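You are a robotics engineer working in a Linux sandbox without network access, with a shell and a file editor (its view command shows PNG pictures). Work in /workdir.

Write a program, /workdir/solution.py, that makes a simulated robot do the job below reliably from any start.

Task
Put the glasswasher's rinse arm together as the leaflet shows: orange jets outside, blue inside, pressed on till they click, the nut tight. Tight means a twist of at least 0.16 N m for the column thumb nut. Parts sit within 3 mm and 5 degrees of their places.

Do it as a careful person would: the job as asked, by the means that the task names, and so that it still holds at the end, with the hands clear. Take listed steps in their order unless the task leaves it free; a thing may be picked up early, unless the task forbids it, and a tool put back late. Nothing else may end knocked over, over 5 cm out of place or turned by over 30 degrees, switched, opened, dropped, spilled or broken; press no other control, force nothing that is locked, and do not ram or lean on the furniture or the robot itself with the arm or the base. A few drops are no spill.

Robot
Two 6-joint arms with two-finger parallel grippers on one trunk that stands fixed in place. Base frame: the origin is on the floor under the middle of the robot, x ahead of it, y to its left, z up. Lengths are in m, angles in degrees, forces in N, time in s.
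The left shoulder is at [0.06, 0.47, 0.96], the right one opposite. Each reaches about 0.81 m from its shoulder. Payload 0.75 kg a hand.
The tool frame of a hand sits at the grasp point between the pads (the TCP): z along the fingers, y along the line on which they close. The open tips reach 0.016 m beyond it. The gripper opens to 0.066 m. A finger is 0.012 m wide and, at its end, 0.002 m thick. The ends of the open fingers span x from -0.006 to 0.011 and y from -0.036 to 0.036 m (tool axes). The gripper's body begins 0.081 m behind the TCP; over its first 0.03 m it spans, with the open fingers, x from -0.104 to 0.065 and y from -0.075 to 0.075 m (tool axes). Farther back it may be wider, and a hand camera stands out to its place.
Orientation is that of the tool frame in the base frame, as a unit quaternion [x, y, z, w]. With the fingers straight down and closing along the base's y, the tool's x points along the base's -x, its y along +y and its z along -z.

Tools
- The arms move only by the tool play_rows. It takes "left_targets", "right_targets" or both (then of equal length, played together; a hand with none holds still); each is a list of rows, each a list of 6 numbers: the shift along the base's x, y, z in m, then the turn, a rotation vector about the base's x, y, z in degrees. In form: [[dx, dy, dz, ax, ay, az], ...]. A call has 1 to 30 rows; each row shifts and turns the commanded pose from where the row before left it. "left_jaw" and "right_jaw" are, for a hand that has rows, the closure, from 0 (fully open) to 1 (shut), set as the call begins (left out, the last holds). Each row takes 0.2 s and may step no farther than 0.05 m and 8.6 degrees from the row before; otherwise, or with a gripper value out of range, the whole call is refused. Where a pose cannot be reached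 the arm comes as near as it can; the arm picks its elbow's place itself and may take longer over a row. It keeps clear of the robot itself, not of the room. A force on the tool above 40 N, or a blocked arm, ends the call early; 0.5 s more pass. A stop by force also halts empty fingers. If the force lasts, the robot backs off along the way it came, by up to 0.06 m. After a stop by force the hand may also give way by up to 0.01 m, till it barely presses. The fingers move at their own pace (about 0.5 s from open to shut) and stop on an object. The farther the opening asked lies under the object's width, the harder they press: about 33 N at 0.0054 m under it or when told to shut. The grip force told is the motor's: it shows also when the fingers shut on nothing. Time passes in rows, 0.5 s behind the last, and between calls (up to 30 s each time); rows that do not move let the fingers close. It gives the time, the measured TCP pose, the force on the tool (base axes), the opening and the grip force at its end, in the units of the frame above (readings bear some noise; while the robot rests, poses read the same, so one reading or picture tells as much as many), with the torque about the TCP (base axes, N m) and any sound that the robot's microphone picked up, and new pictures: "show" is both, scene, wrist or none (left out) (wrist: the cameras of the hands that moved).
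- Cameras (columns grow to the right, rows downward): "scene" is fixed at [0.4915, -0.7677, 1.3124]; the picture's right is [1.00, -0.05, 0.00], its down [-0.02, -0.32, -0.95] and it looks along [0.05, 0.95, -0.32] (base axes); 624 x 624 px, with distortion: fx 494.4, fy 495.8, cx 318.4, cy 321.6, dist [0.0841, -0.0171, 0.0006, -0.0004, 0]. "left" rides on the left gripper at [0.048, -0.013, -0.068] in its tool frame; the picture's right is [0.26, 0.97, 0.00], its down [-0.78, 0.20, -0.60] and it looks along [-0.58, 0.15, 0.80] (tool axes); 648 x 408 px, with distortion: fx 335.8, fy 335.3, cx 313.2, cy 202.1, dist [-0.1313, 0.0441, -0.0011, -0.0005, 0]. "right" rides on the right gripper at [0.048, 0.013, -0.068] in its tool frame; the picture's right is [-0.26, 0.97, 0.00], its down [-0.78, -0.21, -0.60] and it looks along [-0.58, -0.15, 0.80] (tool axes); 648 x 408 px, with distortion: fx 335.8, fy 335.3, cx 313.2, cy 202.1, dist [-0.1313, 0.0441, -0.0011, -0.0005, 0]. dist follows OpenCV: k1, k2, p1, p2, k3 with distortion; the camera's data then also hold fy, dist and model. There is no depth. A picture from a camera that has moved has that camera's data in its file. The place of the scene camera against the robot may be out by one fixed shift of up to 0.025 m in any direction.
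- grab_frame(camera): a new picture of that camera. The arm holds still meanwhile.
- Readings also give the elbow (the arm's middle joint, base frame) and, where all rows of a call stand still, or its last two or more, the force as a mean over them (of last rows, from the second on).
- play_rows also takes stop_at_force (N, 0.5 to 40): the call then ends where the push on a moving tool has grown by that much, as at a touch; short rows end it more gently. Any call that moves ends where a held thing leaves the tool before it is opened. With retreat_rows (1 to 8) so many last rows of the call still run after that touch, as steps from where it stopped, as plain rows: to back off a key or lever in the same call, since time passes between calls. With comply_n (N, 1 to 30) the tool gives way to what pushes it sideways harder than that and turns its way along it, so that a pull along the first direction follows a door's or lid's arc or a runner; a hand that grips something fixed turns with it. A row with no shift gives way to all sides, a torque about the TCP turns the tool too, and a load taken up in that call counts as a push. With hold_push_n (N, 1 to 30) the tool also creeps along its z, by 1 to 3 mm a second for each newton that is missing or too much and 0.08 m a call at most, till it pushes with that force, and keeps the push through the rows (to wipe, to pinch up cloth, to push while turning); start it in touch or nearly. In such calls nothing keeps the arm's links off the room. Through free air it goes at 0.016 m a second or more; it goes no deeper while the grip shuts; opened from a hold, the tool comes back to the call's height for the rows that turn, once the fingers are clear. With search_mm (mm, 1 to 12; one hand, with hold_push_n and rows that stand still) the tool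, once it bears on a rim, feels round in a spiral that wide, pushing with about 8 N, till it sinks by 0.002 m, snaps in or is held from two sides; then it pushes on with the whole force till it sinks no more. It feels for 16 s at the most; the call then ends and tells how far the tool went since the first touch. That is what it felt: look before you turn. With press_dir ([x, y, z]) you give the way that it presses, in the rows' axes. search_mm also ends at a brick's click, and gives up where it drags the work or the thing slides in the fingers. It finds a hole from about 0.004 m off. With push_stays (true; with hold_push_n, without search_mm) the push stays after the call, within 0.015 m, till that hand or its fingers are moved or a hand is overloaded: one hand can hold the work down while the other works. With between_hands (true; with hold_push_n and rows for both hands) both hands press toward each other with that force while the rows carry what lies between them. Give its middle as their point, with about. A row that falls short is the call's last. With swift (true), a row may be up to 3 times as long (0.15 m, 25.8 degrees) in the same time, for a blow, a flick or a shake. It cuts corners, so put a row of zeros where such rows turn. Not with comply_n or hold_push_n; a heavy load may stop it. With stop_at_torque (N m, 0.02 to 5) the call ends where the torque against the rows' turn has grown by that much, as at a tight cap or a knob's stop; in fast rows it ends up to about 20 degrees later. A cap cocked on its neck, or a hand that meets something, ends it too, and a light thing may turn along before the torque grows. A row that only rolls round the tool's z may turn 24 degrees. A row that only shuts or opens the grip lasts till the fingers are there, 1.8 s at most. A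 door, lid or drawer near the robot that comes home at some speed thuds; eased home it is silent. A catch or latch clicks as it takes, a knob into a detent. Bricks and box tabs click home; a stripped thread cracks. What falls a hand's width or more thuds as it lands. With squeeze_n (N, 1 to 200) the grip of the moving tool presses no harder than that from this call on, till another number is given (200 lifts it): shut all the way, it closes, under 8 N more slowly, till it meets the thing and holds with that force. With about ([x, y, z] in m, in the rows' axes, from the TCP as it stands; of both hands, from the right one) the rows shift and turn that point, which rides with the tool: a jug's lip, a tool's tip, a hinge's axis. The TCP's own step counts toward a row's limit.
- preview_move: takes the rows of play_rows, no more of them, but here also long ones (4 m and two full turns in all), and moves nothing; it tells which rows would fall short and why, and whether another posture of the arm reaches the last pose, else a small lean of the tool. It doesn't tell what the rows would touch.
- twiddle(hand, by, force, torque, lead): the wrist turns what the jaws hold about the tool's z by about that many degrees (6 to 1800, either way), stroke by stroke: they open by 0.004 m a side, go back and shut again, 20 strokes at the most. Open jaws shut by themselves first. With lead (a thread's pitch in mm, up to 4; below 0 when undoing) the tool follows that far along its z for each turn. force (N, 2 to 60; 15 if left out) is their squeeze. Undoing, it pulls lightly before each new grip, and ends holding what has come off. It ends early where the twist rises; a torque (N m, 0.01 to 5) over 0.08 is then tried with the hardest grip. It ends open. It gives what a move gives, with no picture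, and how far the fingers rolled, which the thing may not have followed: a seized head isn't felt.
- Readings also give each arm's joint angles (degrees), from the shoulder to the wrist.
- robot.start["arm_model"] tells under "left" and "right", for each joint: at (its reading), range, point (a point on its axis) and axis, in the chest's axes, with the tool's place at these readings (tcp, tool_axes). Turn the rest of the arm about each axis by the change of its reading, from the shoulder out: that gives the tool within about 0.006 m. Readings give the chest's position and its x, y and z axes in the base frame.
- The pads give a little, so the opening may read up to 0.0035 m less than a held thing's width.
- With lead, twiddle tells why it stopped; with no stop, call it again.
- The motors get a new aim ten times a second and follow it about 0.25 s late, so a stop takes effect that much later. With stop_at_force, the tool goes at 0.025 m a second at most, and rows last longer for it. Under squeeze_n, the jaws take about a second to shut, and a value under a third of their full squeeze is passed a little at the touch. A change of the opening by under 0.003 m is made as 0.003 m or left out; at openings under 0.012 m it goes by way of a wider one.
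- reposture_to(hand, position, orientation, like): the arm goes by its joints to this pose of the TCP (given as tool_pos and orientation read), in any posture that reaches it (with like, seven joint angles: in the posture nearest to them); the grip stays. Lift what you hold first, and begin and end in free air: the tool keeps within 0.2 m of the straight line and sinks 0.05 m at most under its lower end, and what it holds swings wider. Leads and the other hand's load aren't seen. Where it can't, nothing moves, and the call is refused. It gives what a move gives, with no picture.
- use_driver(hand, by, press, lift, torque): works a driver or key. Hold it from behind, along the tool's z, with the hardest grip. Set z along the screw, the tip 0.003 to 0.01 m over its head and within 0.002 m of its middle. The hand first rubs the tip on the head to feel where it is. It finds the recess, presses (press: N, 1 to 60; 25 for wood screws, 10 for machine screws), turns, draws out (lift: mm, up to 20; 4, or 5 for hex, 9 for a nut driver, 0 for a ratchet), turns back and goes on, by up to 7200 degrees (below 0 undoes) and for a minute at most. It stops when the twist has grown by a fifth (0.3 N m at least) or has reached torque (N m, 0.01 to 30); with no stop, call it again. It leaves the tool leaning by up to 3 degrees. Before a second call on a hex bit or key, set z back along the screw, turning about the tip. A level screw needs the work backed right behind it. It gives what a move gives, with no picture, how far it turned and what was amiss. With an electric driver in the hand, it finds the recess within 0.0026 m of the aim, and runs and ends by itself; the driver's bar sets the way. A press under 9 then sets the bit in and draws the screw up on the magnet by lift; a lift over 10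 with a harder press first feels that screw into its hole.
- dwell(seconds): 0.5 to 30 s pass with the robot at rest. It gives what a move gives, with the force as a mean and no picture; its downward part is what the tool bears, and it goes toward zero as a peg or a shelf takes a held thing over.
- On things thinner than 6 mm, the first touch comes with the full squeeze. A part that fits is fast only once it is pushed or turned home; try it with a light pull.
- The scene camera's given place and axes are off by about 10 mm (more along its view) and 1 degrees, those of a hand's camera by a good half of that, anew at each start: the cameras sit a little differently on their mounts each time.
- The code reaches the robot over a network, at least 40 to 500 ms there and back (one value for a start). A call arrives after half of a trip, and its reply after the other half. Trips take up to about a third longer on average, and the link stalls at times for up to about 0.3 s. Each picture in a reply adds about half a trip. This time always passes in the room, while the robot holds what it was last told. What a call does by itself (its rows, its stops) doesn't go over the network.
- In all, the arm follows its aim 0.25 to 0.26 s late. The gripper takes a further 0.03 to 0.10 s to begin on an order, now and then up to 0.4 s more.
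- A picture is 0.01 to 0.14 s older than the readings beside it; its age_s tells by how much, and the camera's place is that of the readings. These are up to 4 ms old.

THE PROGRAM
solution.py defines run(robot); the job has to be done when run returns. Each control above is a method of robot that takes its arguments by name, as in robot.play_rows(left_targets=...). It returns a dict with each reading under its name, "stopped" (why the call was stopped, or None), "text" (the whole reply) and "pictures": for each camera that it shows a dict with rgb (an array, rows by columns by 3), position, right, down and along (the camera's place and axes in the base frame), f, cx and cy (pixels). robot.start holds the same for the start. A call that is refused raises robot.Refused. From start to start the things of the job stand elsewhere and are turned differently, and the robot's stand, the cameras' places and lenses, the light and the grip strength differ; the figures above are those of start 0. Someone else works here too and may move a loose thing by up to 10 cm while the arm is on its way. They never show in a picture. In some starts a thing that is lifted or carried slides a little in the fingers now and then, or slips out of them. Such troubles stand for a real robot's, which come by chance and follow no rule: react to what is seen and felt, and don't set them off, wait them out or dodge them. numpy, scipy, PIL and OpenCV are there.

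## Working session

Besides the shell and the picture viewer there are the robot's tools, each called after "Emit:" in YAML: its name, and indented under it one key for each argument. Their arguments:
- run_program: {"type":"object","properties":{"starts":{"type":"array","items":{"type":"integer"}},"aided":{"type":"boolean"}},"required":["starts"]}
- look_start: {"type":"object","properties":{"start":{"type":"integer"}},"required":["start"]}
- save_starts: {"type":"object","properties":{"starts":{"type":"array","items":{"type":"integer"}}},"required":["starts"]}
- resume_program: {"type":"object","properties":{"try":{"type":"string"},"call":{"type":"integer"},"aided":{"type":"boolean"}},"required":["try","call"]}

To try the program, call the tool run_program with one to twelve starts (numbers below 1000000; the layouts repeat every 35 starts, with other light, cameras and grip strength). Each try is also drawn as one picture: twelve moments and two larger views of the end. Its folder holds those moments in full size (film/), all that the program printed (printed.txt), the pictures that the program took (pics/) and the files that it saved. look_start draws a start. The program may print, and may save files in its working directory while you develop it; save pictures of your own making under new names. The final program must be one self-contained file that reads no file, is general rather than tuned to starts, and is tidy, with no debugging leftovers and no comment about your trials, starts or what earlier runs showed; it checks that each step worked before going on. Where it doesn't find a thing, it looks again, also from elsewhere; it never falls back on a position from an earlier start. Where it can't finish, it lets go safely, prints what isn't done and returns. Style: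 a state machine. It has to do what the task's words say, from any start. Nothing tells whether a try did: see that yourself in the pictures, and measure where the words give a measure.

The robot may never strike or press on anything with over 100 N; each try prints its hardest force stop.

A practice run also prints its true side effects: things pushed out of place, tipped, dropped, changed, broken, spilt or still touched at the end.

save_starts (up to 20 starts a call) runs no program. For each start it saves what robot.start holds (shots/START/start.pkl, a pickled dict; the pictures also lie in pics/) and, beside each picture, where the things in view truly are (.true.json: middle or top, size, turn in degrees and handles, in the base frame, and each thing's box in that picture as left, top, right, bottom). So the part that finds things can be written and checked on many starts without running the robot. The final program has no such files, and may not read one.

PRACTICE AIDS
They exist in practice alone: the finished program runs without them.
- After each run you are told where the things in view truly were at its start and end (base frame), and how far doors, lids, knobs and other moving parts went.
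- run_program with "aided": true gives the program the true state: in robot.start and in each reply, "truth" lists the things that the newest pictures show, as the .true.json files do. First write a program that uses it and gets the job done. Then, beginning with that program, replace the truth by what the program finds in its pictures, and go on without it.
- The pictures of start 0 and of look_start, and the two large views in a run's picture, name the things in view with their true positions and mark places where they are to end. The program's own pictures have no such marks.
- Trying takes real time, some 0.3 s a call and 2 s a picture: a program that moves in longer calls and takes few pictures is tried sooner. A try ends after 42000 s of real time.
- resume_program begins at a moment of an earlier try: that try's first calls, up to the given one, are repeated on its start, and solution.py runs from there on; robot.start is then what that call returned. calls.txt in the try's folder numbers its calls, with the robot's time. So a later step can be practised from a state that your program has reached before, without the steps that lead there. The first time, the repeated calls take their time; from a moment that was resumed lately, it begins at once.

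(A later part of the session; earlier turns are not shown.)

```bash
cd /workdir && sed -n 300,580p src/90_job.py
```

```text
        if self.lower(hand, tool, heights, point, STIRS) > max(slide - 19 * MM, 4.5 * MM):
            self.glide(hand, shifted(tool, UP * (slide + 10 * MM)), free=False)
            raise Setback(f'the {part.name} caught on the stud')
        self.relax(hand)
        part.pose = hand.pose @ hold
        self.scene.mount(part)
        return functools.partial(self.verify, self.release(choice.opening, 0.045))

    def set_jet(self):
        """Puts a jet over its spigot and presses it on."""
        part, hand, scene, choice = self.part, self.hand, self.scene, self.choice
        x, tool, seat, wanted = choice.seat.spigot, choice.tool, choice.seat, self.rig.latched + 1
        for attempt, peck in enumerate(PECKS):
            view, instead = self.look_over_seat(tool, seat)
            if instead:
                return instead
            sighted = sight_spigot(view, scene, x)
            place = scene.seat_of(JET, x)[:3, 3] if sighted is None else sighted
            hold, outward = hand.load.hold, level(scene.yaw) * np.sign(x)
            point = hold[:3, 3]
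            tool = aligned(tool, hold, UP + outward * ARM_PLAY, place + outward * 0.4 * MM + peck)
            if sighted is None and attempt == 0:
                continue
            above = shifted(tool, UP * (seat.slide + 6 * MM))
            self.glide(hand, shifted(above, UP * 6 * MM))
            self.glide(hand, above, 0.025)
            self.settle(hand, above, 0.6 * MM, point, 3 * MM)
            sunk = -abs(x) * ARM_PLAY
            heights = np.arange(seat.slide - 3 * MM, sunk - 8 * MM, -4 * MM)
            if self.lower(hand, tool, heights, point) < sunk + 5 * MM or self.rig.latched >= wanted:
                scene.mount(part, x)
                self.press([hand], wanted)
                return functools.partial(self.verify, self.release(choice.opening, 0.03))
            self.glide(hand, shifted(above, UP * 6 * MM), free=False)
        raise Setback(f'the {part.name} would not go over its spigot')

    def unlatched(self):
        """How many of the mounted jets have yet to click."""
        return max(0, sum(map(len, self.scene.jets())) - self.rig.latched - self.unheard)

    def press(self, hands, wanted):
        """Presses ever harder on the jets in these hands, till so many are latched or the column begins to tip."""
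        starts = {hand: hand.q + hand.middle + hand.sense * LAG_HALF_BAND for hand in hands}
        lopsided = abs(sum(hand.load.part.spigot for hand in hands)) > 0.1
        heights = []

        def push(force):
            self.send_both({hand: [start + self.pushing(hand, -force * UP, hand.load.hold[:3, 3])]
                            for hand, start in starts.items()}, rest=2)
            heights.append([(hand.pose @ hand.load.hold)[2, 3] for hand in hands])
            return np.subtract(heights[0], heights[-1]).max()

        for force in range(9, 34, 3):
            if self.rig.latched >= wanted or push(force) > (2 if lopsided else 7) * MM or \
                    max(np.linalg.norm(hand.force) for hand in hands) > 34:
                break
        if len(heights) > 1:
            push(9)

    def press_home(self):
        """Takes the two jets of one colour, one in each hand, and presses on both at once to keep the column level."""
        scene, pairs = self.scene, self.scene.jets()
        jets = pairs[self.presses // 2 % len(pairs)]
        self.part = jets[self.presses % 2]
        self.presses += 1
        if self.presses > MOST_PRESSES:
            self.unheard, self.presses = self.unheard + self.unlatched(), 0
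            return self.choose
        obstacles = scene.obstacles(*jets)
        choices = plan_pair(self.hands, obstacles, [jet.pose for jet in jets]) or \
            {jets.index(self.part): plan_press(self.hands, obstacles, self.part.pose)}
        for index, choice in choices.items():
            self.part = jets[index]
            self.part.done = False
            if not (np.isfinite(choice.cost) and self.grasp(choice)):
                raise Setback(f'the {self.part.name} could not be gripped on its spigot')
        self.press([choice.hand for choice in choices.values()], self.rig.latched + self.unlatched())
        self.let_go({choice.hand: choice.opening for choice in choices.values()})
        for choice in choices.values():
            self.hand = choice.hand
            self.follow(self.hand, self.hand.path_up(0.03))
        scene.restack()
        if self.unlatched():
            raise Setback('a jet has not clicked')
        return self.choose

    def set_nut(self):
        """Sets the nut on the stud and gives it its first turn before letting go."""
        part, hand, choice = self.part, self.hand, self.choice
        for peck in PECKS:
            _, instead = self.look_over_seat(choice.tool, choice.seat)
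            if instead:
                return instead
            point, slide = hand.load.hold[:3, 3], choice.seat.slide
            axes = attitude(heading(-choice.tool[:3, 0]))
            tool = frame(axes, self.scene.seat_of(NUT)[:3, 3] + 0.8 * peck - axes @ point)
            above = shifted(tool, UP * (slide + 5 * MM))
            self.glide(hand, shifted(above, UP * 6 * MM))
            self.glide(hand, above, 0.025)
            self.settle(hand, above, 0.5 * MM, point)
            if self.lower(hand, tool, np.array([2, -2, -5]) * MM, point) < 2.5 * MM:
                self.roll(hand, STROKE[1])
                self.relax(hand)
                before = hand.pose
                self.glide(hand, shifted(before, UP * 6 * MM), 0.025, free=False)
                if hand.pose[2, 3] < before[2, 3] + 3 * MM:
                    self.relax(hand)
                    part.screwed = STROKE[1] - STROKE[0]
                    self.scene.mount(part)
                    part.pose = plain(NUT, hand.pose @ hand.load.hold)
                    hand.load = None
                    return self.screw_nut
            self.follow(hand, hand.path_up(above[2, 3] + 8 * MM - hand.pose[2, 3]), free=False)
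        raise Setback('the thumb nut would not start on its thread')

    def regrip_nut(self, squeeze, push):
        """Opens, rolls back and grips the nut anew from straight above; returns the command without the push."""
        nut, hand = self.part, self.hand
        self.set_jaws(hand, 0.043)
        view = self.roll(hand, STROKE[0], look=True)
        guess = slide(NUT, frame(None, nut.pose[:3, 3]), [view], 7 * MM)[0]
        fit = Fit(NUT, guess, freedom(1.5 * MM, rise=0.7 * MM), [view], reaches=(5, 3, 3))
        if fit.score < 0.4:
            raise Setback('the thumb nut is not where it was')
        nut.pose = fit.pose
        tool = frame(attitude(heading(-hand.pose[:3, 0])), nut.pose[:3, 3] + UP * NUT_GRIP)
        self.settle(hand, tool, 0.8 * MM, slack=1.5 * MM, tries=6)
        self.set_jaws(hand, 0, squeeze)
        if abs(hand.opening - 0.0286) > 2.5 * MM:
            raise Setback('the fingers missed the thumb nut')
        free = hand.command.copy()
        self.send(hand, [free + self.pushing(hand, -push * UP)])
        return free

    def screw_nut(self):
        """Runs the nut down stroke by stroke; near its seat in short turns, till the twist says that it is tight."""
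        nut, hand = self.part, self.hand
        idle, rising = [], False
        while not nut.tight:
            travel = nut.screwed / (2 * math.pi) * THREAD_PITCH
            if travel > NUT_TRAVEL + 5 * MM:
                nut.screwed = 0
                raise Setback('the thumb nut does not come tight')
            far = travel < NUT_TRAVEL - 4 * MM
            free = self.regrip_nut(*((15, 4) if far else (200, 8)))
            start = hand.q[5]
            while hand.command[5] < STROKE[1] - DEG and not nut.tight:
                self.roll(hand, min(STROKE[1], hand.command[5] + (110 if far else 7 if rising else 20) * DEG))
                twist = -hand.torques[5] - min(np.median(idle + [0.05]), 0.12)
                if twist > 0.75 * TIGHT_TWIST:
                    self.send(hand, [])
                    twist = (twist - hand.torques[5] - min(np.median(idle + [0.05]), 0.12)) / 2
                rising |= twist > 0.08 and not far
                idle += [] if rising else [-hand.torques[5]]
                nut.tight = twist > TIGHT_TWIST
            nut.screwed += hand.q[5] - start
            nut.pose = shifted(nut.pose, -UP * THREAD_PITCH * (hand.q[5] - start) / (2 * math.pi))
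            self.send(hand, [np.r_[free[:5], hand.q[5]]])
        return functools.partial(self.verify, self.release(0.05, 0.04))

    # ---- checking

    def verify(self, view=None):
        """Makes sure that the part is on its seat; takes it as loose again if it isn't seen there from any side."""
        part, scene = self.part, self.scene
        views, located = [view] if view else [], False
        for attempt in range(4):
            if attempt or not views:
                views += self.look_at(middle_of(part), CLOSE + 0.02 * attempt, views)
            if not views or not fit_assembly(views[-1], scene):
                continue
            located = True
            if seen_in_place(part, views[-1], scene):
                if part.shape is NUT and not part.tight:
                    return self.reach_nut
                part.done = True
                return self.choose
        if located or not (part.tight or part.shape is JET):
            part.mounted, part.tight, part.screwed = False, False, 0
        raise Setback(f'the {part.name} is not seen on its seat')

    def reach_nut(self):
        """Comes back over a nut that is on its thread but not yet tight."""
        nut = self.part
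        tools = np.array([frame(attitude(yaw), nut.pose[:3, 3] + UP * 0.04) for yaw in TURNS])
        options = [(hand, q) for hand in self.hands for q in hand.joints_for(tools) if not np.isnan(q).any()]
        if not options:
            raise Setback('no hand can turn the thumb nut')
        hand, q = min(options, key=lambda option: abs(option[1][5] - STROKE[0]) + posture_costs(option[1]))
        self.hand = hand
        fit_assembly(self.travel(hand, q, look=True, opening=0.05), self.scene)
        self.glide(hand, frame(hand.pose_at(q)[:3, :3], nut.pose[:3, 3] + UP * (NUT_GRIP + 2 * MM)), 0.04)
        return self.screw_nut

    def inspect(self):
        """A last look at the whole: whatever is missing from it is taken up again."""
        scene = self.scene
        self.inspections += 1
        doubted = [part for part in scene.parts if part.shape in (JET, NUT)]
        for view in self.look_at(middle_of(scene.arm), WIDE):
            if fit_assembly(view, scene):
                doubted = [part for part in doubted if not seen_in_place(part, view, scene)]
        if not doubted or self.inspections > 2:
            return self.finish
        for part in doubted:
            part.done = False
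        return self.choose

    def recover(self, setback):
        """Gets the hand into free air and goes on from what is then known, or gives up on a part that keeps failing."""
        print(f'Setback: {setback}.')
        part, scene = self.part, self.scene
        part.setbacks += 1
        for hand in self.hands:
            if hand is self.hand or hand.tied:
                hand.shunned.append(hand.q)
                if hand.tied or (hand.load and hand.opening < hand.load.opening - 4 * MM):
                    self.lose_load(hand)
                self.draw_off(hand)
        holder = next((hand for hand in self.hands if hand.load), None)
        if holder:
            self.hand = holder
            return self.put_aside if part.setbacks % 2 == 0 or part.setbacks >= MOST_SETBACKS else self.carry
        if part.pose is not None and part not in scene.stack():
            part.pose = plain(part.shape, scene.board.rest(part.shape, part.pose))
        return self.finish if part.setbacks >= MOST_SETBACKS else self.choose

    def lose_load(self, hand):
        """Notes where the part left the hand. Right over a seat, it may well have landed on that."""
        part = hand.load.part
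        if not part.mounted:
            part.pose = hand.pose @ hand.load.hold
            for seat in self.scene.seats(part):
                if np.linalg.norm((seat.pose - part.pose)[:2, 3]) < 8 * MM:
                    self.scene.mount(part, seat.spigot)
        hand.load = None

    def put_aside(self):
        """Lays the load down, so that it can be taken anew."""
        load, scene = self.hand.load, self.scene
        self.planner = scene.planner(self.part, roughly=True)
        self.choice = self.planner.place(self.hand, load.hold, load.opening + 1.2 * MM, may_mount=False)
        if self.choice is None or not np.isfinite(self.choice.cost) or self.part.setbacks > MOST_SETBACKS + 1:
            return self.finish
        return self.lay_down

    def finish(self):
        """Lets go of what is held, takes both hands clear and says what isn't done."""
        if self.scene is None:
            print('Not done: the parts board was not found, so nothing is put together.')
            return None
        for hand in self.hands:
            for move in (self.set_down, self.park):
                try:
                    move(hand)
                except Setback as setback:
                    print(f'While clearing off: {setback}.')
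        missing = [part.name for part in self.scene.parts if not part.done]
        missing += ['a jet was not heard to click'] * bool(self.unheard or self.unlatched())
        print('Not done: ' + ', '.join(missing) + '.' if missing else 'The rinse arm is put together.')
        return None


def run(robot):
    job = Job(robot)
    state = job.survey
    for _ in range(MOST_STEPS):
        try:
            state = state()
        except Setback as setback:
            state = functools.partial(job.recover, setback)
        if state is None:
            return
    job.finish()
```

```bash
cd /workdir && cat src/80_moving.py src/85_seeing.py
```

```text
# ------------------------------------------------------------------ moving a hand

PARKS = {side: frame(attitude(0), [0.3, shoulder[1], 1.157]) for side, shoulder in SHOULDERS.items()}


class Setback(Exception):
    """A step didn't work out; the job goes on from a safe place."""


class Load:
    """A part in a hand: its pose in the tool frame as it was taken and as last seen, and the opening that holds it."""

    def __init__(self, part, hold, opening):
        self.part, self.taken, self.hold, self.opening = part, hold, hold, opening

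    @property
    def points(self):
        skin = self.part.shape.skin
        return carry(self.hold, skin[::len(skin) // 150 + 1])


class Mover:
    """The moves that the job is made of. Each raises Setback if it is stopped or the load slips out."""

    def __init__(self, rig):
        self.rig, self.hands = rig, list(rig.hands.values())
        self.scene = None

    def outcome(self, hand, done, look):
        if hand.load and hand.opening < hand.load.opening - 4 * MM:
            raise Setback(f'the {hand.load.part.name} slipped out of the {hand.side} hand')
        if not done:
            raise Setback(f"the {hand.side} hand's move ended early ({self.rig.reply.get('stopped') or 'out of reach'})")
        return self.rig.view(hand) if look else None

    def follow(self, hand, path, look=False, opening=None, free=True):
        done = self.rig.follow({hand: path}, free, openings=None if opening is None else {hand: opening},
                               rest=2 * look, look=look)
        return self.outcome(hand, done, look)

    def send(self, hand, commands, look=False, rest=1):
        return self.outcome(hand, self.rig.play({hand: commands}, rest=rest + look, look=look), look)

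    def send_both(self, commands, rest=1):
        done = self.rig.play(commands, rest=rest)
        for hand in commands:
            self.outcome(hand, done, False)

    def set_jaws(self, hand, opening, squeeze=200, look=False):
        done = self.rig.play({hand: []}, {hand: opening}, rest=3, look=look, squeeze_n=squeeze)
        return self.outcome(hand, done, look)

    def straight(self, hand, tool, speed):
        path = hand.path_straight(tool, speed=speed)
        if path is None:
            raise Setback(f'a pose is out of reach of the {hand.side} hand')
        return path

    def glide(self, hand, tool, speed=0.06, look=False, free=True):
        """Moves the tool straight to a pose."""
        return self.follow(hand, self.straight(hand, tool, speed), look, free=free)

    def drag(self, hand, tool, force):
        """Moves the tool straight to a pose against a resistance that takes this force."""
        commands = hand.commands_along(self.straight(hand, tool, 0.025))
        shares = np.minimum(1, np.arange(1, len(commands) + 1) / 3)[:, None]
        self.send(hand, list(commands + shares * self.pushing(hand, force)), rest=2)

    def travel(self, hand, goal, look=False, opening=None):
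        """Takes a hand to joint readings by a free way. The other hand is parked, unless it holds a mounted part."""
        if np.isnan(goal).any():
            raise Setback(f'a pose is out of reach of the {hand.side} hand')
        for other in self.hands:
            if other is not hand and not other.tied:
                self.park(other)
        return self.take_route(hand, goal, look, opening)

    def park(self, hand):
        if np.linalg.norm((hand.pose - PARKS[hand.side])[:3, 3]) > 0.03:
            self.take_route(hand, hand.joints_for(PARKS[hand.side]))

    def take_route(self, hand, goal, look=False, opening=None):
        obstacles = self.scene.obstacles(hand.load and hand.load.part)
        for other in self.hands:
            if other.tied:
                obstacles = obstacles.with_arm(other.side, other.q)
        corners = find_route(hand, goal, obstacles, max(hand.opening, opening or 0), hand.load and hand.load.points)
        if corners is None:
            raise Setback(f'the {hand.side} hand has no free way')
        path = []
        for start, corner in zip([hand.q] + corners, corners):
            path += path[-1:] + hand.path_by_joints(corner, start)
        return self.follow(hand, path, look, opening)

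    def draw_off(self, hand):
        """Takes a hand straight up from wherever it has stopped, opening it a little if it is empty."""
        if not hand.load:
            self.rig.play({hand: []}, {hand: min(FULL_OPENING, hand.opening + 0.012)}, rest=2, squeeze_n=200)
        rise = max(0.015, 1.02 - hand.pose[2, 3]) + (0.02 if hand.load else 0)
        self.rig.follow({hand: hand.path_up(rise)}, free=False)
        self.rig.take_command(hand)

    def set_down(self, hand):
        """Lowers what a hand holds till it rests on something, and lets go of it there."""
        if hand.load:
            try:
                self.lower(hand, hand.pose, np.arange(0, -0.3, -0.008), (0, 0, 0))
            finally:
                hand.load = None
                self.draw_off(hand)

    def settle(self, hand, tool, tolerance, point=(0, 0, 0), slack=2.5 * MM, tries=4):
        """Corrects the command till a point of the tool is where it would be at a pose, with some slack in height."""
        for _ in range(tries):
            error = carry(hand.pose, point) - carry(tool, point)
            goal = hand.joints_for(shifted(tool, UP * np.clip(error[2], -0.7 * slack, 0.7 * slack)))
            if np.isnan(goal).any() or (math.hypot(*error[:2]) < tolerance and abs(error[2]) < slack):
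                break
            self.send(hand, [hand.command + 0.9 * (goal - hand.q)])

    def lower(self, hand, tool, heights, point, stirs=()):
        """Takes a point of the tool down through heights above its place at a pose, till it is held up.

        There it stirs round in circles of the given radii, to get past. Returns the height that it has come to.
        """
        def error():
            return carry(hand.pose, point) - carry(tool, point)

        for height in heights:
            self.glide(hand, shifted(tool, UP * height), 0.025, free=False)
            aside = np.zeros(2)
            for radius in stirs:
                if error()[2] > height + 4 * MM:
                    aside = np.clip(aside - 0.8 * error()[:2], -4 * MM, 4 * MM)
                    self.stir(hand, shifted(tool, np.r_[aside, max(error()[2] - 12 * MM, -6 * MM)]), radius)
            if error()[2] > height + 4 * MM:
                break
        return error()[2]

    def stir(self, hand, tool, radius):
        offsets = [0 * UP] + [radius * level(a) for a in np.radians(np.arange(0, 361, 45))] + [0 * UP]
        path = hand.joints_for(np.array([shifted(tool, offset) for offset in offsets]))
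        if not np.isnan(path).any():
            self.follow(hand, list(path), free=False)

    def pushing(self, hand, force, point=(0, 0, 0)):
        """What to add to the command for the soft arm to push with a force at a point of the tool."""
        return LAG_PER_TORQUE * (jacobian(hand.side, hand.q, point)[:3].T @ force)

    def relax(self, hand):
        """Takes the push off a hand that bears on something."""
        self.send(hand, [hand.q + hand.middle])

    def let_go(self, openings):
        """Opens some hands while what is left of their push is taken off, so that they never pull on what they held."""
        for hand in openings:
            hand.load = None
        done = self.rig.play({hand: [hand.q + hand.middle] for hand in openings}, openings, rest=2, squeeze_n=200)
        for hand in openings:
            self.outcome(hand, done, False)

    def roll(self, hand, angle, look=False):
        """Turns the last joint alone, to an angle."""
        steps = max(1, math.ceil(abs(angle - hand.command[5]) / (22 * DEG)))
        angles = np.linspace(hand.command[5], angle, steps + 1)[1:]
        return self.send(hand, [np.r_[hand.command[:5], a] for a in angles], look)


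# ------------------------------------------------------------------ keeping track of the parts

SURVEY = [((0.38, 0.42, 1.07, 20, -5, -10), (0.30, 0.04, 1.07, -30, -15, 15)),
          ((0.46, 0.34, 1.07, 50, -20, -15), (0.42, -0.04, 1.07, 0, 10, 15)),
          ((0.46, 0.22, 1.07, 80, -5, -15), (0.42, -0.20, 1.10, -40, 0, 5)),
          ((0.52, 0.28, 1.10, -20, 10, 5), (0.46, -0.16, 1.07, 60, -5, -15)),
          ((0.38, 0.32, 1.10, -10, -15, -15), (0.34, -0.14, 1.07, 60, -10, 0)),
          ((0.46, 0.28, 1.10, -90, -20, 15), (0.36, -0.26, 1.07, 100, -20, -5)),
          ((0.38, 0.08, 1.07, -70, 10, 5), (0.52, -0.32, 1.07, 50, -10, -5)),
          ((0.38, 0.14, 1.07, -10, -15, -5), (0.36, -0.30, 1.07, 20, -10, 15))]
CLOSE, WIDE = 0.16, 0.25


def plain(shape, pose):
    """The pose without a round part's turn about its own axis, and with a washer's upper face up."""
    if shape is ARM:
        return pose
    axis = pose[:3, 2] * (-1 if GRIPS[shape].flips and pose[2, 2] < 0 else 1)
    return frame(lying(angle_between(axis, UP), heading(axis)), pose[:3, 3])


def middle_of(part):
    return carry(part.pose, UP * (0.016 if part.shape in (ARM, COLUMN) else 0))


def colour_share(part, pose, views):
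    """How much of a part's place in the pictures has its colour."""
    masks = [(part.shape.draw(np.zeros_like(view.hidden), pose, view) > 0) & (view.hidden == 0) for view in views]
    return sum(np.isin(v.colours[m], part.colours).sum() for v, m in zip(views, masks)) / (sum(map(np.sum, masks)) + 1)


def convincing(part, fit):
    return fit is not None and fit.score > SURE[part.shape] and colour_share(part, fit.pose, fit.views) > 0.2


def find_again(part, views, scene):
    """Brings a loose part's pose up to date, looking where it was and then wherever the views reach."""
    others, fit = scene.things(part), None
    if part.pose is not None:
        guess = slide(part.shape, part.pose, views, 12 * MM, others)[0]
        fit = rested_fit(part.shape, guess, views, scene.board, others)
        if part.shape in (JET, NUT) or not convincing(part, fit):
            rival = recognise(part.shape, guess[:3, 3], heading(guess[:3, 0]), views, scene.board, others)
            fit = rival if rival and rival.score > fit.score + 0.02 else fit
    if not convincing(part, fit):
        fit = next(iter(search(part.shape, part.colours, views, scene.board, others)), None)
    if convincing(part, fit):
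        part.pose = plain(part.shape, fit.pose)
    return convincing(part, fit)


def fit_from_near(part, view, scene):
    """The fit of a loose part just ahead of the fingers."""
    others = scene.things(part)
    leaning = abs(math.sin(2 * tilt_of(part.pose))) > 0.05
    free = freedom(3 * MM, 3 * DEG * leaning, 8 * DEG, 2.5 * MM)
    guesses = [slide(part.shape, shifted(part.pose, UP * z * MM), [view], 9 * MM, others) for z in (-3, 0, 3)]
    return Fit(part.shape, max(guesses, key=lambda guess: guess[1])[0], free, [view], others, (6, 4, 3, 3))


def fit_in_hand(load, view):
    """Brings the pose of a held part up to date; it may have slid or turned between the pads."""
    shape, axes, taken = load.part.shape, view.tool[:3, :3], view.tool @ load.taken
    free = np.kron(np.eye(2), axes) * [1.5 * MM, 0.4 * MM, 1.5 * MM, 0.7 * DEG, 2.5 * DEG, 0.7 * DEG]
    pitches, twists = (0, -10, 10, -20, 20, -35, 35), (0,)
    if shape is ARM:
        free = np.c_[free, np.r_[0, 0, 0, taken[:3, 2] * 2 * DEG]]
        pitches, twists = (0, -4, 4, -8, 8, -14, 14, -22, 22), (0, -4, 4, -9, 9)
    fit = Fit(shape, taken, free, [view], reaches=(6, 4, 3, 3))
    turned = [nudged(taken @ frame(rot_z(twist * DEG)), np.r_[0, 0, 0, axes[:, 1] * pitch * DEG])
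              for pitch in pitches for twist in twists]
    guesses = [slide(shape, guess, [view], 11 * MM, plane=axes.T[::2]) for guess in turned]
    slid = Fit(shape, max(guesses, key=lambda guess: guess[1])[0], 2 * free, [view], reaches=(6, 4, 3, 3))
    if slid.score > fit.score + 0.1:
        fit, load.taken = slid, inverse(view.tool) @ slid.pose
    load.hold = inverse(view.tool) @ fit.pose
    load.part.pose = fit.pose
    return fit


def fit_assembly(view, scene, radius=35 * MM):
    """Brings the column's place and the yaw of the rinse arm, which spins on it, up to date."""
    shape, others = scene.assembly(), scene.things(*scene.stack())
    last = scene.board.rest(COLUMN, frame(rot_z(scene.yaw), scene.column.pose[:3, 3]))
    free = freedom(2 * MM, 0.4 * DEG, 2 * DEG * scene.arm.mounted, 1 * MM)

    def fit_round(pose, sweep, reach):
        turns = np.radians(np.arange(-sweep, sweep + 1, 3)) if scene.arm.mounted else [0]
        guesses = [slide(shape, pose @ frame(rot_z(turn)), [view], reach, others) for turn in turns]
        guess, _ = max(guesses, key=lambda guess: guess[1] * (1 - 25 * np.linalg.norm((guess[0] - pose)[:3, 3])))
        return Fit(shape, guess, free, [view], others, (8, 6, 4, 3, 3))

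    fit = fit_round(last, 6, 9 * MM)
    if fit.score < 0.55:
        for pose in (last, slide(COLUMN, last, [view], radius, others)[0]):
            fit = max(fit, fit_round(pose, 90, 5 * MM), key=lambda fit: fit.score * fit.count ** 0.3)
    if fit.score < (0.42 if fit.count > 60 else 0.5) or fit.count < 28:
        return False
    scene.column.pose = frame(None, carry(fit.pose, UP * 0.9 * STUD_TOP) - UP * 0.9 * STUD_TOP)
    scene.yaw = heading(fit.pose[:3, 0])
    scene.restack()
    return True


def black_hole(view, point, hidden):
    """The pixel of the small black hole that lies near a point; None if none is seen there."""
    uv, scale = view.project(point), view.focal[0] / np.linalg.norm(point - view.eye)
    size = 2 * round(8 * MM * scale) + 1
    if not view.inside(uv, 6):
        return None
    light = cv2.getRectSubPix(view.rgb.max(2), (size, size), tuple(uv), patchType=cv2.CV_32F)
    around = cv2.morphologyEx(light, cv2.MORPH_CLOSE, cv2.getStructuringElement(cv2.MORPH_ELLIPSE, (size // 3 | 1,) * 2))
    dark = 1 - (light + 10) / (around + 10)
    offsets = np.dstack(np.meshgrid(*[np.arange(size) - size // 2] * 2))
    near = np.linalg.norm(offsets, axis=2) < 3.5 * MM * scale
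    blob = cv2.GaussianBlur(dark, (0, 0), 0.7 * MM * scale) * near
    peak = offsets.reshape(-1, 2)[blob.argmax()]
    within = np.linalg.norm(offsets - peak, axis=2) < 2.2 * MM * scale
    if blob.max() < 0.2 or sample(hidden, uv + offsets[within]).any():
        return None
    weights = np.clip(dark[within] - 0.4 * blob.max(), 0, 0.4 * blob.max())
    return uv + weights @ offsets[within] / weights.sum()


def sight_spigot(view, scene, spigot):
    """Where a jet belongs, by the black holes of the spigots and mounted jets; None if this spigot's isn't seen."""
    arm, taken = scene.arm.pose, [part.spigot for part in scene.stack()]
    hidden = covered(view, [(shape, pose) for shape, pose in scene.things(*scene.stack()) if pose[2, 3] > arm[2, 3]], 0)
    holes = {x: np.array([x, 0, SEAT_HEIGHTS[JET] + JET.high if x in taken else ARM.high]) for x in SPIGOTS}
    seen = {x: black_hole(view, carry(arm, hole), hidden) for x, hole in holes.items()}
    seen = {x: uv for x, uv in seen.items() if uv is not None}
    if spigot not in seen:
        return None
    free = freedom(1 * MM, 0.3 * DEG, 0.7 * DEG, 1 * MM)

    def misfits(steps):
        pose = nudged(arm, free @ steps)
        return np.r_[np.ravel([view.project(carry(pose, holes[x])) - uv for x, uv in seen.items()]) / 0.5, steps]

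    pose = nudged(arm, free @ least_squares(misfits, np.zeros(free.shape[1]), loss='soft_l1').x)
    return view.on_plane([seen[spigot]], carry(pose, holes[spigot])[2])[0] + UP * (SEAT_HEIGHTS[JET] - ARM.high)


def seen_in_place(part, view, scene):
    """Whether a view shows a mounted part where it belongs."""
    others = scene.things(part)
    guess = slide(part.shape, part.pose, [view], 3 * MM, others)[0]
    fit = Fit(part.shape, guess, freedom(1.5 * MM, 2 * DEG, rise=2 * MM), [view], others, (5, 3, 3))
    return fit.score > 0.45 and colour_share(part, fit.pose, [view]) > 0.2
```

```bash
cd /workdir && cat dev/tplan.py dev/tfail.py dev/build.py dev/trace.py; ls dev data
```

```text
from ds import *
def scene_of(st):
    d=pickle.load(open(f'/workdir/data/s{st}.pkl','rb')); f=open(d['run']+'/log.pkl','rb'); r=R(); r.start=pickle.load(f)[2]; rig=Rig(r); H=list(rig.hands.values())
    for h,e in zip(H,d['errors']): h.set_errors(e)
    b,found=pickle.load(open(f'/workdir/data/found{st}.pk','rb')); sc=Scene(H,Board(b)); sc.lay_ground(np.load(f'/workdir/data/clut{st}.npy').astype(np.float32))
    order=[0,2,1,4,5,6,7,3,8]
    for p,k in zip(sc.parts,order): p.pose=found[k][2]
    for h in H: h.q=h.joints_for(P([0.3,0.47*(1 if h.side=='left' else -1),1.157],0,0))
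    return sc,H
def desc(c): return f"{c.hand.side[0].upper()}{pitch_of(c.hold)/DEG:.0f}{'e' if abs(c.hold[1,2])>.5 else ''}{'T' if abs(c.hold[1,0])>.6 and c.width>0.04 else ''}{'n' if c.opening-c.width<0.012 else ''}"
def simulate(st):
    sc,H=scene_of(st); o=[]; t0=time.time(); col=sc.column
    to=sc.best_stand(); d=np.linalg.norm((to-col.pose[:3,3])[:2]); o.append(f"drag {d*1000:.0f} in{-sc.board.beyond(to)*1000:.0f}"); nre=0; bad=0
    if d>0.012: c=plan_slide(H,sc.obstacles(col),col.pose,(to-col.pose[:3,3])*[1,1,0]); o.append(f'sl{desc(c)}({c.cost:.0f})')
    col.pose=frame(None,to)
    for part in sc.parts[1:]:
        if part.shape not in (ARM,): part.pose=frame(lying(tilt_of(part.pose),heading(part.pose[:3,2])),part.pose[:3,3])
        s=part.name.split()[0 if part.shape is JET else -1][:4]+':'
        pl=sc.planner(part)
        for k in range(5):
            c=pl.pick(part.pose)
            if not np.isfinite(c.cost): s+='!!NOPICK'; bad+=1; break
            s+=desc(c)+(f'({c.cost:.0f})' if k==0 else ''); h=c.hand; q0=h.q
            g=h.joints_for(hover_over(c.tool))
            if find_route(h,g,sc.obstacles(),c.opening) is None: s+='!!noroute'
            h.q=g; hold=inverse(c.tool)@part.pose
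            if pl.grips.flips and hold[2,2]>0: hold=hold@FLIP
            p=pl.place(h,hold,c.width,bool(pl.grips.mountable(hold,0.02)))
            if p is None or not np.isfinite(p.cost): s+='!!NOPLACE'; bad+=1; break
            g=h.joints_for(p.seat.lookout(h,p.tool,part.shape) if p.seat else hover_over(p.tool))
            if find_route(h,g,pl.obstacles,c.width,carry(hold,part.shape.skin[::9])) is None: s+='!!noroute2'
            part.pose=p.tool@hold; h.q=g
            if p.seat:
                sc.mount(part,p.seat.spigot)
                if part.shape is ARM: s+=f'@{heading(part.pose[:3,0])/DEG%180:.0f}'
                break
            s+=f'>[{part.pose[0,3]*100:.0f},{part.pose[1,3]*100:.0f}]'; nre+=1
        if not part.mounted:
            seat=sc.seats(part)[0]; part.pose=seat.pose; sc.mount(part,seat.spigot)
        if part in (sc.parts[4],sc.parts[6]):
            jets=[j for j in sc.parts if j.name==part.name]; cs=plan_pair(H,sc.obstacles(*jets),[j.pose for j in jets])
            s+=' PAIR:'+('!!NONE' if cs is None else ''.join(f'{desc(c)}({c.cost:.0f})' for c in cs.values()))
            if cs:
                a,b=cs.values(); b.hand.q=b.hand.joints_for(PARKS[b.hand.side])
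                if find_route(b.hand,b.hand.joints_for(hover_over(b.tool)),sc.obstacles().with_arm(a.hand.side,a.hand.joints_for(a.tool)),0.05) is None: s+='!!noroute3'
        o.append(s)
    print(st,f'{time.time()-t0:.0f}s re{nre}',' '.join(o),flush=True)
if __name__=='__main__':
    for st in map(int,sys.argv[1:]) if sys.argv[1:] else [s for s in starts() if s not in (38,73,108,143,178,46)]: simulate(st)
import sys,os,cv2,numpy as np
sys.path.insert(0,'/workdir/dev')
from replay import *
run,n=sys.argv[1],int(sys.argv[2]); os.chdir('/workdir')
m=replay(f'runs/{run}',n)
job=m.JOB; sc=job.scene; part=job.part
pickle.dump(dict(errors=[h.errors for h in job.hands],q=[h.q for h in job.hands],board=sc.board.pose,ground=sc.ground,yaw=sc.yaw,parts=[(p.pose,p.spigot,p.mounted,p.done) for p in sc.parts],k=sc.parts.index(part),start=job.rig.robot.start),open(f'/workdir/data/state_{run}.pkl','wb'))
H=sc.obstacles(part).heights
im=cv2.applyColorMap(np.clip((H-0.9)/0.12*255,0,255).astype(np.uint8),cv2.COLORMAP_TURBO)
i,j=m.cells_of(part.pose[:3,3]); cv2.circle(im,(int(j),int(i)),4,(255,255,255),1)
cv2.imwrite(f'/workdir/dev/h_{run}.png',cv2.resize(im[30:330,110:560][::-1,::-1],None,fx=1.5,fy=1.5,interpolation=0))
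pl=sc.planner(part); g=pl.grips
print(m.pstr(part.pose), 'direct', np.isfinite(pl.direct).sum(1))
for hand in job.hands:
    t=g.tools(part.pose[None],g.holds)[0].reshape(-1,4,4); w=np.broadcast_to(g.widths[:,None],(len(g.holds),len(g.alike))).ravel()
    a=(np.abs(t[:,2,1])<0.5)&(t[:,2,2]<-0.49); b=a&np.isfinite(m.posture_costs(hand.joints_for(t))); c=b&np.isfinite(m.posture_costs(hand.joints_for(m.hover_over(t))))
    print(hand.side,a.sum(),b.sum(),c.sum())
    if c.any():
        for k in range(3):
            mg=np.full((3,2),-1.0); mg[:,0]=0; mg[k]=m.TIGHT[k]; print('  group',k,pl.obstacles.clear(t[c],w[c]+m.NARROW_SPARE,mg).sum())
        d=pl.obstacles.clear(t[c],w[c]+m.NARROW_SPARE,m.TIGHT); print('  all',d.sum(), np.round(m.pitch_of(g.holds)[np.flatnonzero(c)[d]//len(g.alike)]/m.DEG), pl.obstacles.clear(m.hover_over(t[c][d]),w[c][d]+m.NARROW_SPARE,m.TIGHT).sum() if d.any() else '')
    print('  onward',np.round(m.pitch_of(g.holds)/m.DEG)[np.isfinite(pl.staged[2][job.hands.index(hand)])])
import glob,sys
src=''.join(open(f).read() for f in sorted(glob.glob('/workdir/src/*.py'))).rstrip()+'\n'
open('/workdir/dev/lib.py','w').write(src)
if 'final' in sys.argv: open('/workdir/solution.py','w').write(src)
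if 'trace' in sys.argv: open('/workdir/solution.py','w').write(src+open('/workdir/dev/trace.py').read())


# ================================================================== development tracing (never in the final file)
import os, sys, time, pickle, traceback
_LOG = None
_CPU = time.process_time()
def f1(v, n=1): return '[' + ' '.join(f'{x:.{n}f}' for x in np.ravel(v)) + ']'
def log(*a):
    global _LOG
    if _LOG is None: _LOG = open(os.environ.get('TRACELOG', 'log.txt'), 'w')
    print(*a, file=_LOG, flush=True)
NAMES = {COLUMN: 'col', ARM: 'arm', RING: 'ring', COLLAR: 'collar', JET: 'jet', NUT: 'nut'}
TRUE = {COLUMN: 'rinse column', ARM: 'rinse arm', RING: 'bearing ring', COLLAR: 'thrust collar', JET: 'rinse jet', NUT: 'column thumb nut'}
class Rec:
    def __init__(s, robot):
        s.r = robot; s.start = robot.start; s.Refused = robot.Refused; s.n = 0; s.job = None
        s.f = None if getattr(robot, 'replaying', None) is True else open('log.pkl', 'wb'); s._w('start', {}, robot.start, 0)
    def _w(s, name, kw, r, dt):
        if s.f is None: return
        r = dict(r)
        if r.get('pictures'): r['pictures'] = {c: {**p, 'rgb': None} for c, p in r['pictures'].items()}
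        pickle.dump((name, kw, r, dt), s.f); s.f.flush()
    def __getattr__(s, name):
        def f(**kw):
            t = time.time()
            try: r = getattr(s.r, name)(**kw)
            except s.Refused as e:
                log('REFUSED', name, e); s._w(name, kw, {'refused': str(e)}, 0); raise
            s.n += 1; s._w(name, kw, r, time.time() - t); return r
        return f
JOB = None
def overlay(view, items, S=400):
    uvs = [seen_edges(sh, T, view, [o for o in items if o[1] is not T])[1] for sh, T in items]
    a = uvs[0] if len(uvs[0]) else view.project(items[0][1][:3, 3])[None]
    c = (a.min(0) + a.max(0)) / 2; h = max(45, np.ptp(a, axis=0).max() * 0.62); k = S / (2 * h)
    im = cv2.warpAffine(view.rgb[:, :, ::-1], np.array([[k, 0, -(c[0] - h) * k], [0, k, -(c[1] - h) * k]]), (S, S), flags=cv2.INTER_CUBIC)
    for uv, col in zip(uvs, [(255, 0, 255), (0, 255, 255)] * 9):
        for p in (uv - c + h) * k: cv2.circle(im, (int(round(p[0] * 4)), int(round(p[1] * 4))), 6, col, -1, 16, 2)
    return im
def shot(view, items, tag):
    os.makedirs('fit', exist_ok=True); im = overlay(view, items); t = f'{JOB.rig.robot.n} {tag}'
    cv2.putText(im, t, (4, 16), 0, 0.5, (0, 0, 0), 3); cv2.putText(im, t, (4, 16), 0, 0.5, (255, 255, 255), 1)
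    cv2.imwrite(f'fit/{JOB.rig.robot.n:03d}_{tag.split()[0]}.jpg', im)
def pstr(T): return f1(T[:3, 3] * 1000) + f' t{tilt_of(T) / DEG:.1f}'
def truth(shape, near=None):
    ts = [t for t in JOB.rig.reply.get('truth') or [] if t['name'] == TRUE[shape]]
    if not ts: return ''
    t = min(ts, key=lambda t: np.linalg.norm(np.subtract(t['centre'], near if near is not None else 0)))
    return f"  TRUE {f1(np.array(t['centre']) * 1000, 0)} y{t['yaw']:.0f} t{t['tilt']}"
def hook(owner, name):
    def deco(after):
        get = (lambda: owner[name]) if isinstance(owner, dict) else (lambda: getattr(owner, name)); old = get()
        @functools.wraps(old)
        def new(*a, **k):
            r = old(*a, **k)
            try: after(r, *a, **k)
            except Exception: log('TRACE ERROR', traceback.format_exc())
            return r
        owner.__setitem__(name, new) if isinstance(owner, dict) else setattr(owner, name, new)
    return deco
G = globals(); LASTFIT = []; FITS = []
@hook(Fit, '__init__')
def _(r, self, *a, **k): LASTFIT[:] = [self]; FITS[:] = FITS[-5:] + [self]
@hook(Rig, 'call')
def _(r, self, control, **k):
    who = [f.f_code.co_name for f in (sys._getframe(i) for i in range(2, 8))]; who = [w for w in who if w not in ('play', 'follow', 'new', 'send', 'send_both', 'take_route', 'push')]
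    for h in self.hands.values():
        if h.side + '_targets' in k or k.get('hand') == h.side:
            log(f"  {self.robot.n} {r['clock']:.0f}s {h.side[0]} {who[0]:9s} r{len(k.get(h.side + '_targets', []))} {f1(h.pose[:3, 3] * 1000)} F{f1(h.force, 0)} w{h.opening * 1000:.1f}" + (f' q6 {h.q[5] / DEG:.0f} tau {h.torques[5]:.3f}' if who[0] == 'roll' else ''),
                r.get('stopped') or '', r.get('heard') or '', 'OUT OF REACH' * ('out of reach' in r['text']))
@hook(G, 'calibrate')
def _(r, hands, views): log('calib', r, *[f1(h.errors * np.r_[[57.3] * 6, [1000] * 6, [57.3] * 3]) for h in hands])
@hook(G, 'convincing')
def _(r, part, fit):
    if fit is not None: part.lastfit = fit
@hook(G, 'find_again')
def _(r, part, views, scene):
    f = getattr(part, 'lastfit', None); part.lastfit = None
    log('     find', part.name, r, *([pstr(f.pose), f'h{heading(f.pose[:3, 0 if part.shape is ARM else 2]) / DEG:.0f} s{f.score:.2f} c{colour_share(part, f.pose, f.views):.2f}', truth(part.shape, f.pose[:3, 3])] if f else []))
    if f and len(views) < 8: shot(f.views[0], [(part.shape, f.pose)], f'find {f.score:.2f}')
@hook(G, 'fit_from_near')
def _(f, part, view, scene):
    log('     near', pstr(f.pose), 'd', f1(step_between(part.pose, f.pose) * np.r_[[1000] * 3, [57.3] * 3]), f's{f.score:.2f} n{f.count}', truth(part.shape, f.pose[:3, 3])); shot(view, [(part.shape, f.pose)], f'near {f.score:.2f}')
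@hook(G, 'fit_in_hand')
def _(f, load, view):
    log('     held', f1(load.hold[:3, 3] * 1000), f'p{pitch_of(load.hold) / DEG:.1f} ay{load.hold[1, 2] * 57.3:.1f} taken', f1(load.taken[:3, 3] * 1000), f'p{pitch_of(load.taken) / DEG:.1f} s{f.score:.2f} n{f.count}', pstr(f.pose), truth(load.part.shape, f.pose[:3, 3])); shot(view, [(load.part.shape, f.pose)], f'held {f.score:.2f}')
@hook(G, 'fit_assembly')
def _(r, view, scene, radius=0):
    fs = [f for f in FITS if f.views[0] is view and f.shape not in NAMES][-3:]; f = max(fs, key=lambda f: f.score * f.count ** 0.3); FITS.clear()
    log('     assembly', r, pstr(f.pose), f1(scene.column.pose[:3, 3] * 1000), f'y{heading(f.pose[:3, 0]) / DEG:.1f}', *[f's{g.score:.2f} n{g.count}' for g in fs], truth(COLUMN), truth(ARM) * scene.arm.mounted); shot(view, [(f.shape, f.pose)] + scene.things(*scene.stack()), f'asm {f.score:.2f}')
HOLES = []
@hook(G, 'black_hole')
def _(r, view, point, hidden): HOLES.append('-' if r is None else f1(r - view.project(point)))
@hook(G, 'sight_spigot')
def _(r, view, scene, x):
    log('     spigot', x, *HOLES, r is not None and f1(r * 1000) + ' d' + f1((r - scene.seat_of(JET, x)[:3, 3]) * 1000)); HOLES.clear()
@hook(Mover, 'stir')
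def _(r, self, hand, tool, radius): log('     stirred', radius * 1000, f1((hand.pose - tool)[:3, 3] * 1000))
@hook(G, 'seen_in_place')
def _(r, part, view, scene):
    f = LASTFIT[0]; log('     inplace', part.name, r, 'd', f1((f.pose - part.pose)[:3, 3] * 1000), f's{f.score:.2f} n{f.count} c{colour_share(part, f.pose, [view]):.2f}', truth(part.shape, f.pose[:3, 3])); shot(view, [(part.shape, f.pose)], f'place{NAMES[part.shape]}{part.spigot or ""} {f.score:.2f}')
def cstr(c): return 'none' if c is None else f"{c.hand.side} cost {c.cost:.1f} hold p{pitch_of(c.hold) / DEG:.0f} at {f1((c.tool @ c.hold)[:3, 3] * 1000, 0)} yaw {heading(-c.tool[:3, 0]) / DEG:.0f} pitch {math.asin(-c.tool[2, 0]) / DEG:.0f} open {c.opening * 1000:.0f} q{f1(c.hand.joints_for(c.tool) / DEG, 0)} seat {c.seat and (c.seat.spigot or 'col')}"
@hook(Planner, 'pick')
def _(c, self, pose, roughly=False, rooms=ROOMS[0]):
    if not roughly: log('     PICK', cstr(c), 'room', [r is rooms for r in ROOMS].index(True))
@hook(Planner, 'place')
def _(c, self, *a, **k): log('     PLACE', cstr(c))
@hook(G, 'plan_pair')
def _(r, *a):
    if sys._getframe(2).f_code.co_name == 'press_home': log('     PAIR', r and [cstr(c) for c in r.values()])
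@hook(Scene, 'best_turn')
def _(r, self, part, rooms): log('     TURN', r and (round(r[0] / DEG), cstr(r[1])))
@hook(G, 'plan_slide')
def _(r, hands, obstacles, pose, shift): log('     SLIDE', f1(shift * 1000, 0), cstr(r))
@hook(Mover, 'drag')
def _(r, self, hand, tool, force): log('     dragged', f1((hand.pose - tool)[:3, 3] * 1000))
@hook(Mover, 'settle')
def _(r, self, hand, tool, tolerance, point=(0, 0, 0), slack=0, tries=4): log('     settled', f1((carry(hand.pose, point) - carry(tool, point)) * 1000))
@hook(Mover, 'lower')
def _(r, self, hand, tool, heights, point, stirs=()): log('     lowered', f1((carry(hand.pose, point) - carry(tool, point)) * 1000), 'of', f1(np.array(heights) * 1000))
def run(robot):
    global JOB
    job = JOB = Job(Rec(robot)); state = job.survey; marks = []
    for _ in range(MOST_STEPS):
        if state is None: break
        name = getattr(state, 'func', state).__name__
        log(f"== {name} {job.part.name if job.part else ''} t={job.rig.reply['clock']:.0f} cpu={time.process_time() - _CPU:.0f}")
        try: state = state()
        except Setback as setback:
            log('!! SETBACK', setback); state = functools.partial(job.recover, setback)
        except Exception:
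            log('!! CRASH', traceback.format_exc()); raise
        if job.rig.reply['clock'] > 1300: log('!! TOO LONG'); break
        if os.path.exists('/workdir/STOP'): log('!! STOP FILE'); break
    import resource
    log('END', [p.name for p in job.scene.parts if not p.done] if job.scene else None, f"t={job.rig.reply['clock']:.0f} cpu={time.process_time() - _CPU:.0f} rss={resource.getrusage(0).ru_maxrss // 1000}")
data:
clut10.npy
clut108.npy
clut11.npy
clut13.npy
clut14.npy
clut143.npy
clut15.npy
clut16.npy
clut178.npy
clut18.npy
clut2.npy
clut20.npy
clut21.npy
clut22.npy
clut23.npy
clut24.npy
clut25.npy
clut27.npy
clut28.npy
clut3.npy
clut30.npy
clut31.npy
clut32.npy
clut33.npy
clut35.npy
clut38.npy
clut4.npy
clut46.npy
clut47.npy
clut5.npy
clut52.npy
clut54.npy
clut6.npy
clut61.npy
clut64.npy
clut69.npy
clut7.npy
clut71.npy
clut73.npy
clut8.npy
clut9.npy
found10.pk
found108.pk
found11.pk
found13.pk
found14.pk
found143.pk
found15.pk
found16.pk
found178.pk
found18.pk
found2.pk
found20.pk
found21.pk
found22.pk
found23.pk
found24.pk
found25.pk
found27.pk
found28.pk
found3.pk
found30.pk
found31.pk
found32.pk
found33.pk
found35.pk
found38.pk
found4.pk
found46.pk
found47.pk
found5.pk
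found52.pk
found54.pk
found6.pk
found61.pk
found64.pk
found69.pk
found7.pk
found71.pk
found73.pk
found8.pk
found9.pk
jets10.png
jets108.png
jets11.png
jets13.png
jets14.png
jets143.png
jets15.png
jets16.png
jets178.png
jets18.png
jets2.png
jets20.png
jets21.png
jets22.png
jets23.png
jets24.png
jets25.png
jets27.png
jets28.png
jets3.png
jets30.png
jets31.png
jets32.png
jets33.png
jets35.png
jets38.png
jets4.png
jets46.png
jets47.png
jets5.png
jets52.png
jets54.png
jets6.png
jets61.png
jets64.png
jets69.png
jets7.png
jets71.png
jets73.png
jets8.png
jets9.png
s10.pkl
s108.pkl
s11.pkl
s13.pkl
s14.pkl
s143.pkl
s15.pkl
s16.pkl
s178.pkl
s18.pkl
s2.pkl
s20.pkl
s21.pkl
s22.pkl
s23.pkl
s24.pkl
s25.pkl
s27.pkl
s28.pkl
s3.pkl
s30.pkl
s31.pkl
s32.pkl
s33.pkl
s35.pkl
s38.pkl
s4.pkl
s46.pkl
s47.pkl
s5.pkl
s52.pkl
s54.pkl
s6.pkl
s61.pkl
s64.pkl
s69.pkl
s7.pkl
s71.pkl
s73.pkl
s8.pkl
s9.pkl
state_024_start373.pkl
state_024_start384.pkl

dev:
__pycache__
an1.py
an2.py
an3.py
an4.py
an5.py
an6.py
an7.py
an8.py
ba0.py
ba1.py
ba2.py
build.py
cal2.py
cal3.py
cam.py
col.py
col2.py
crop.py
design.py
dims.py
dims2.py
ds.py
e1.py
exp.py
exp_hand.py
fing.py
fing2.py
h_024_start373.png
h_024_start384.png
kin.py
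lab.py
lay.py
leaf0.png
lg.sh
lib.py
m.png
m1.png
mont.py
mos.py
mv.py
ov.py
plot.py
poses0.pkl
poses17.pkl
poses5.pkl
rec.py
replay.py
servo.py
show.sh
sub.py
t1.py
t19.py
t2.py
t3.py
t30.py
tab.py
tab.txt
tcal.py
tclut.py
tcol.py
tfail.py
tfind.py
thand.py
theat.py
thole.py
tlook.py
tnut.py
tplan.py
trace.py
tracks0.pkl
tracks17.pkl
tracks5.pkl
trank.py
```

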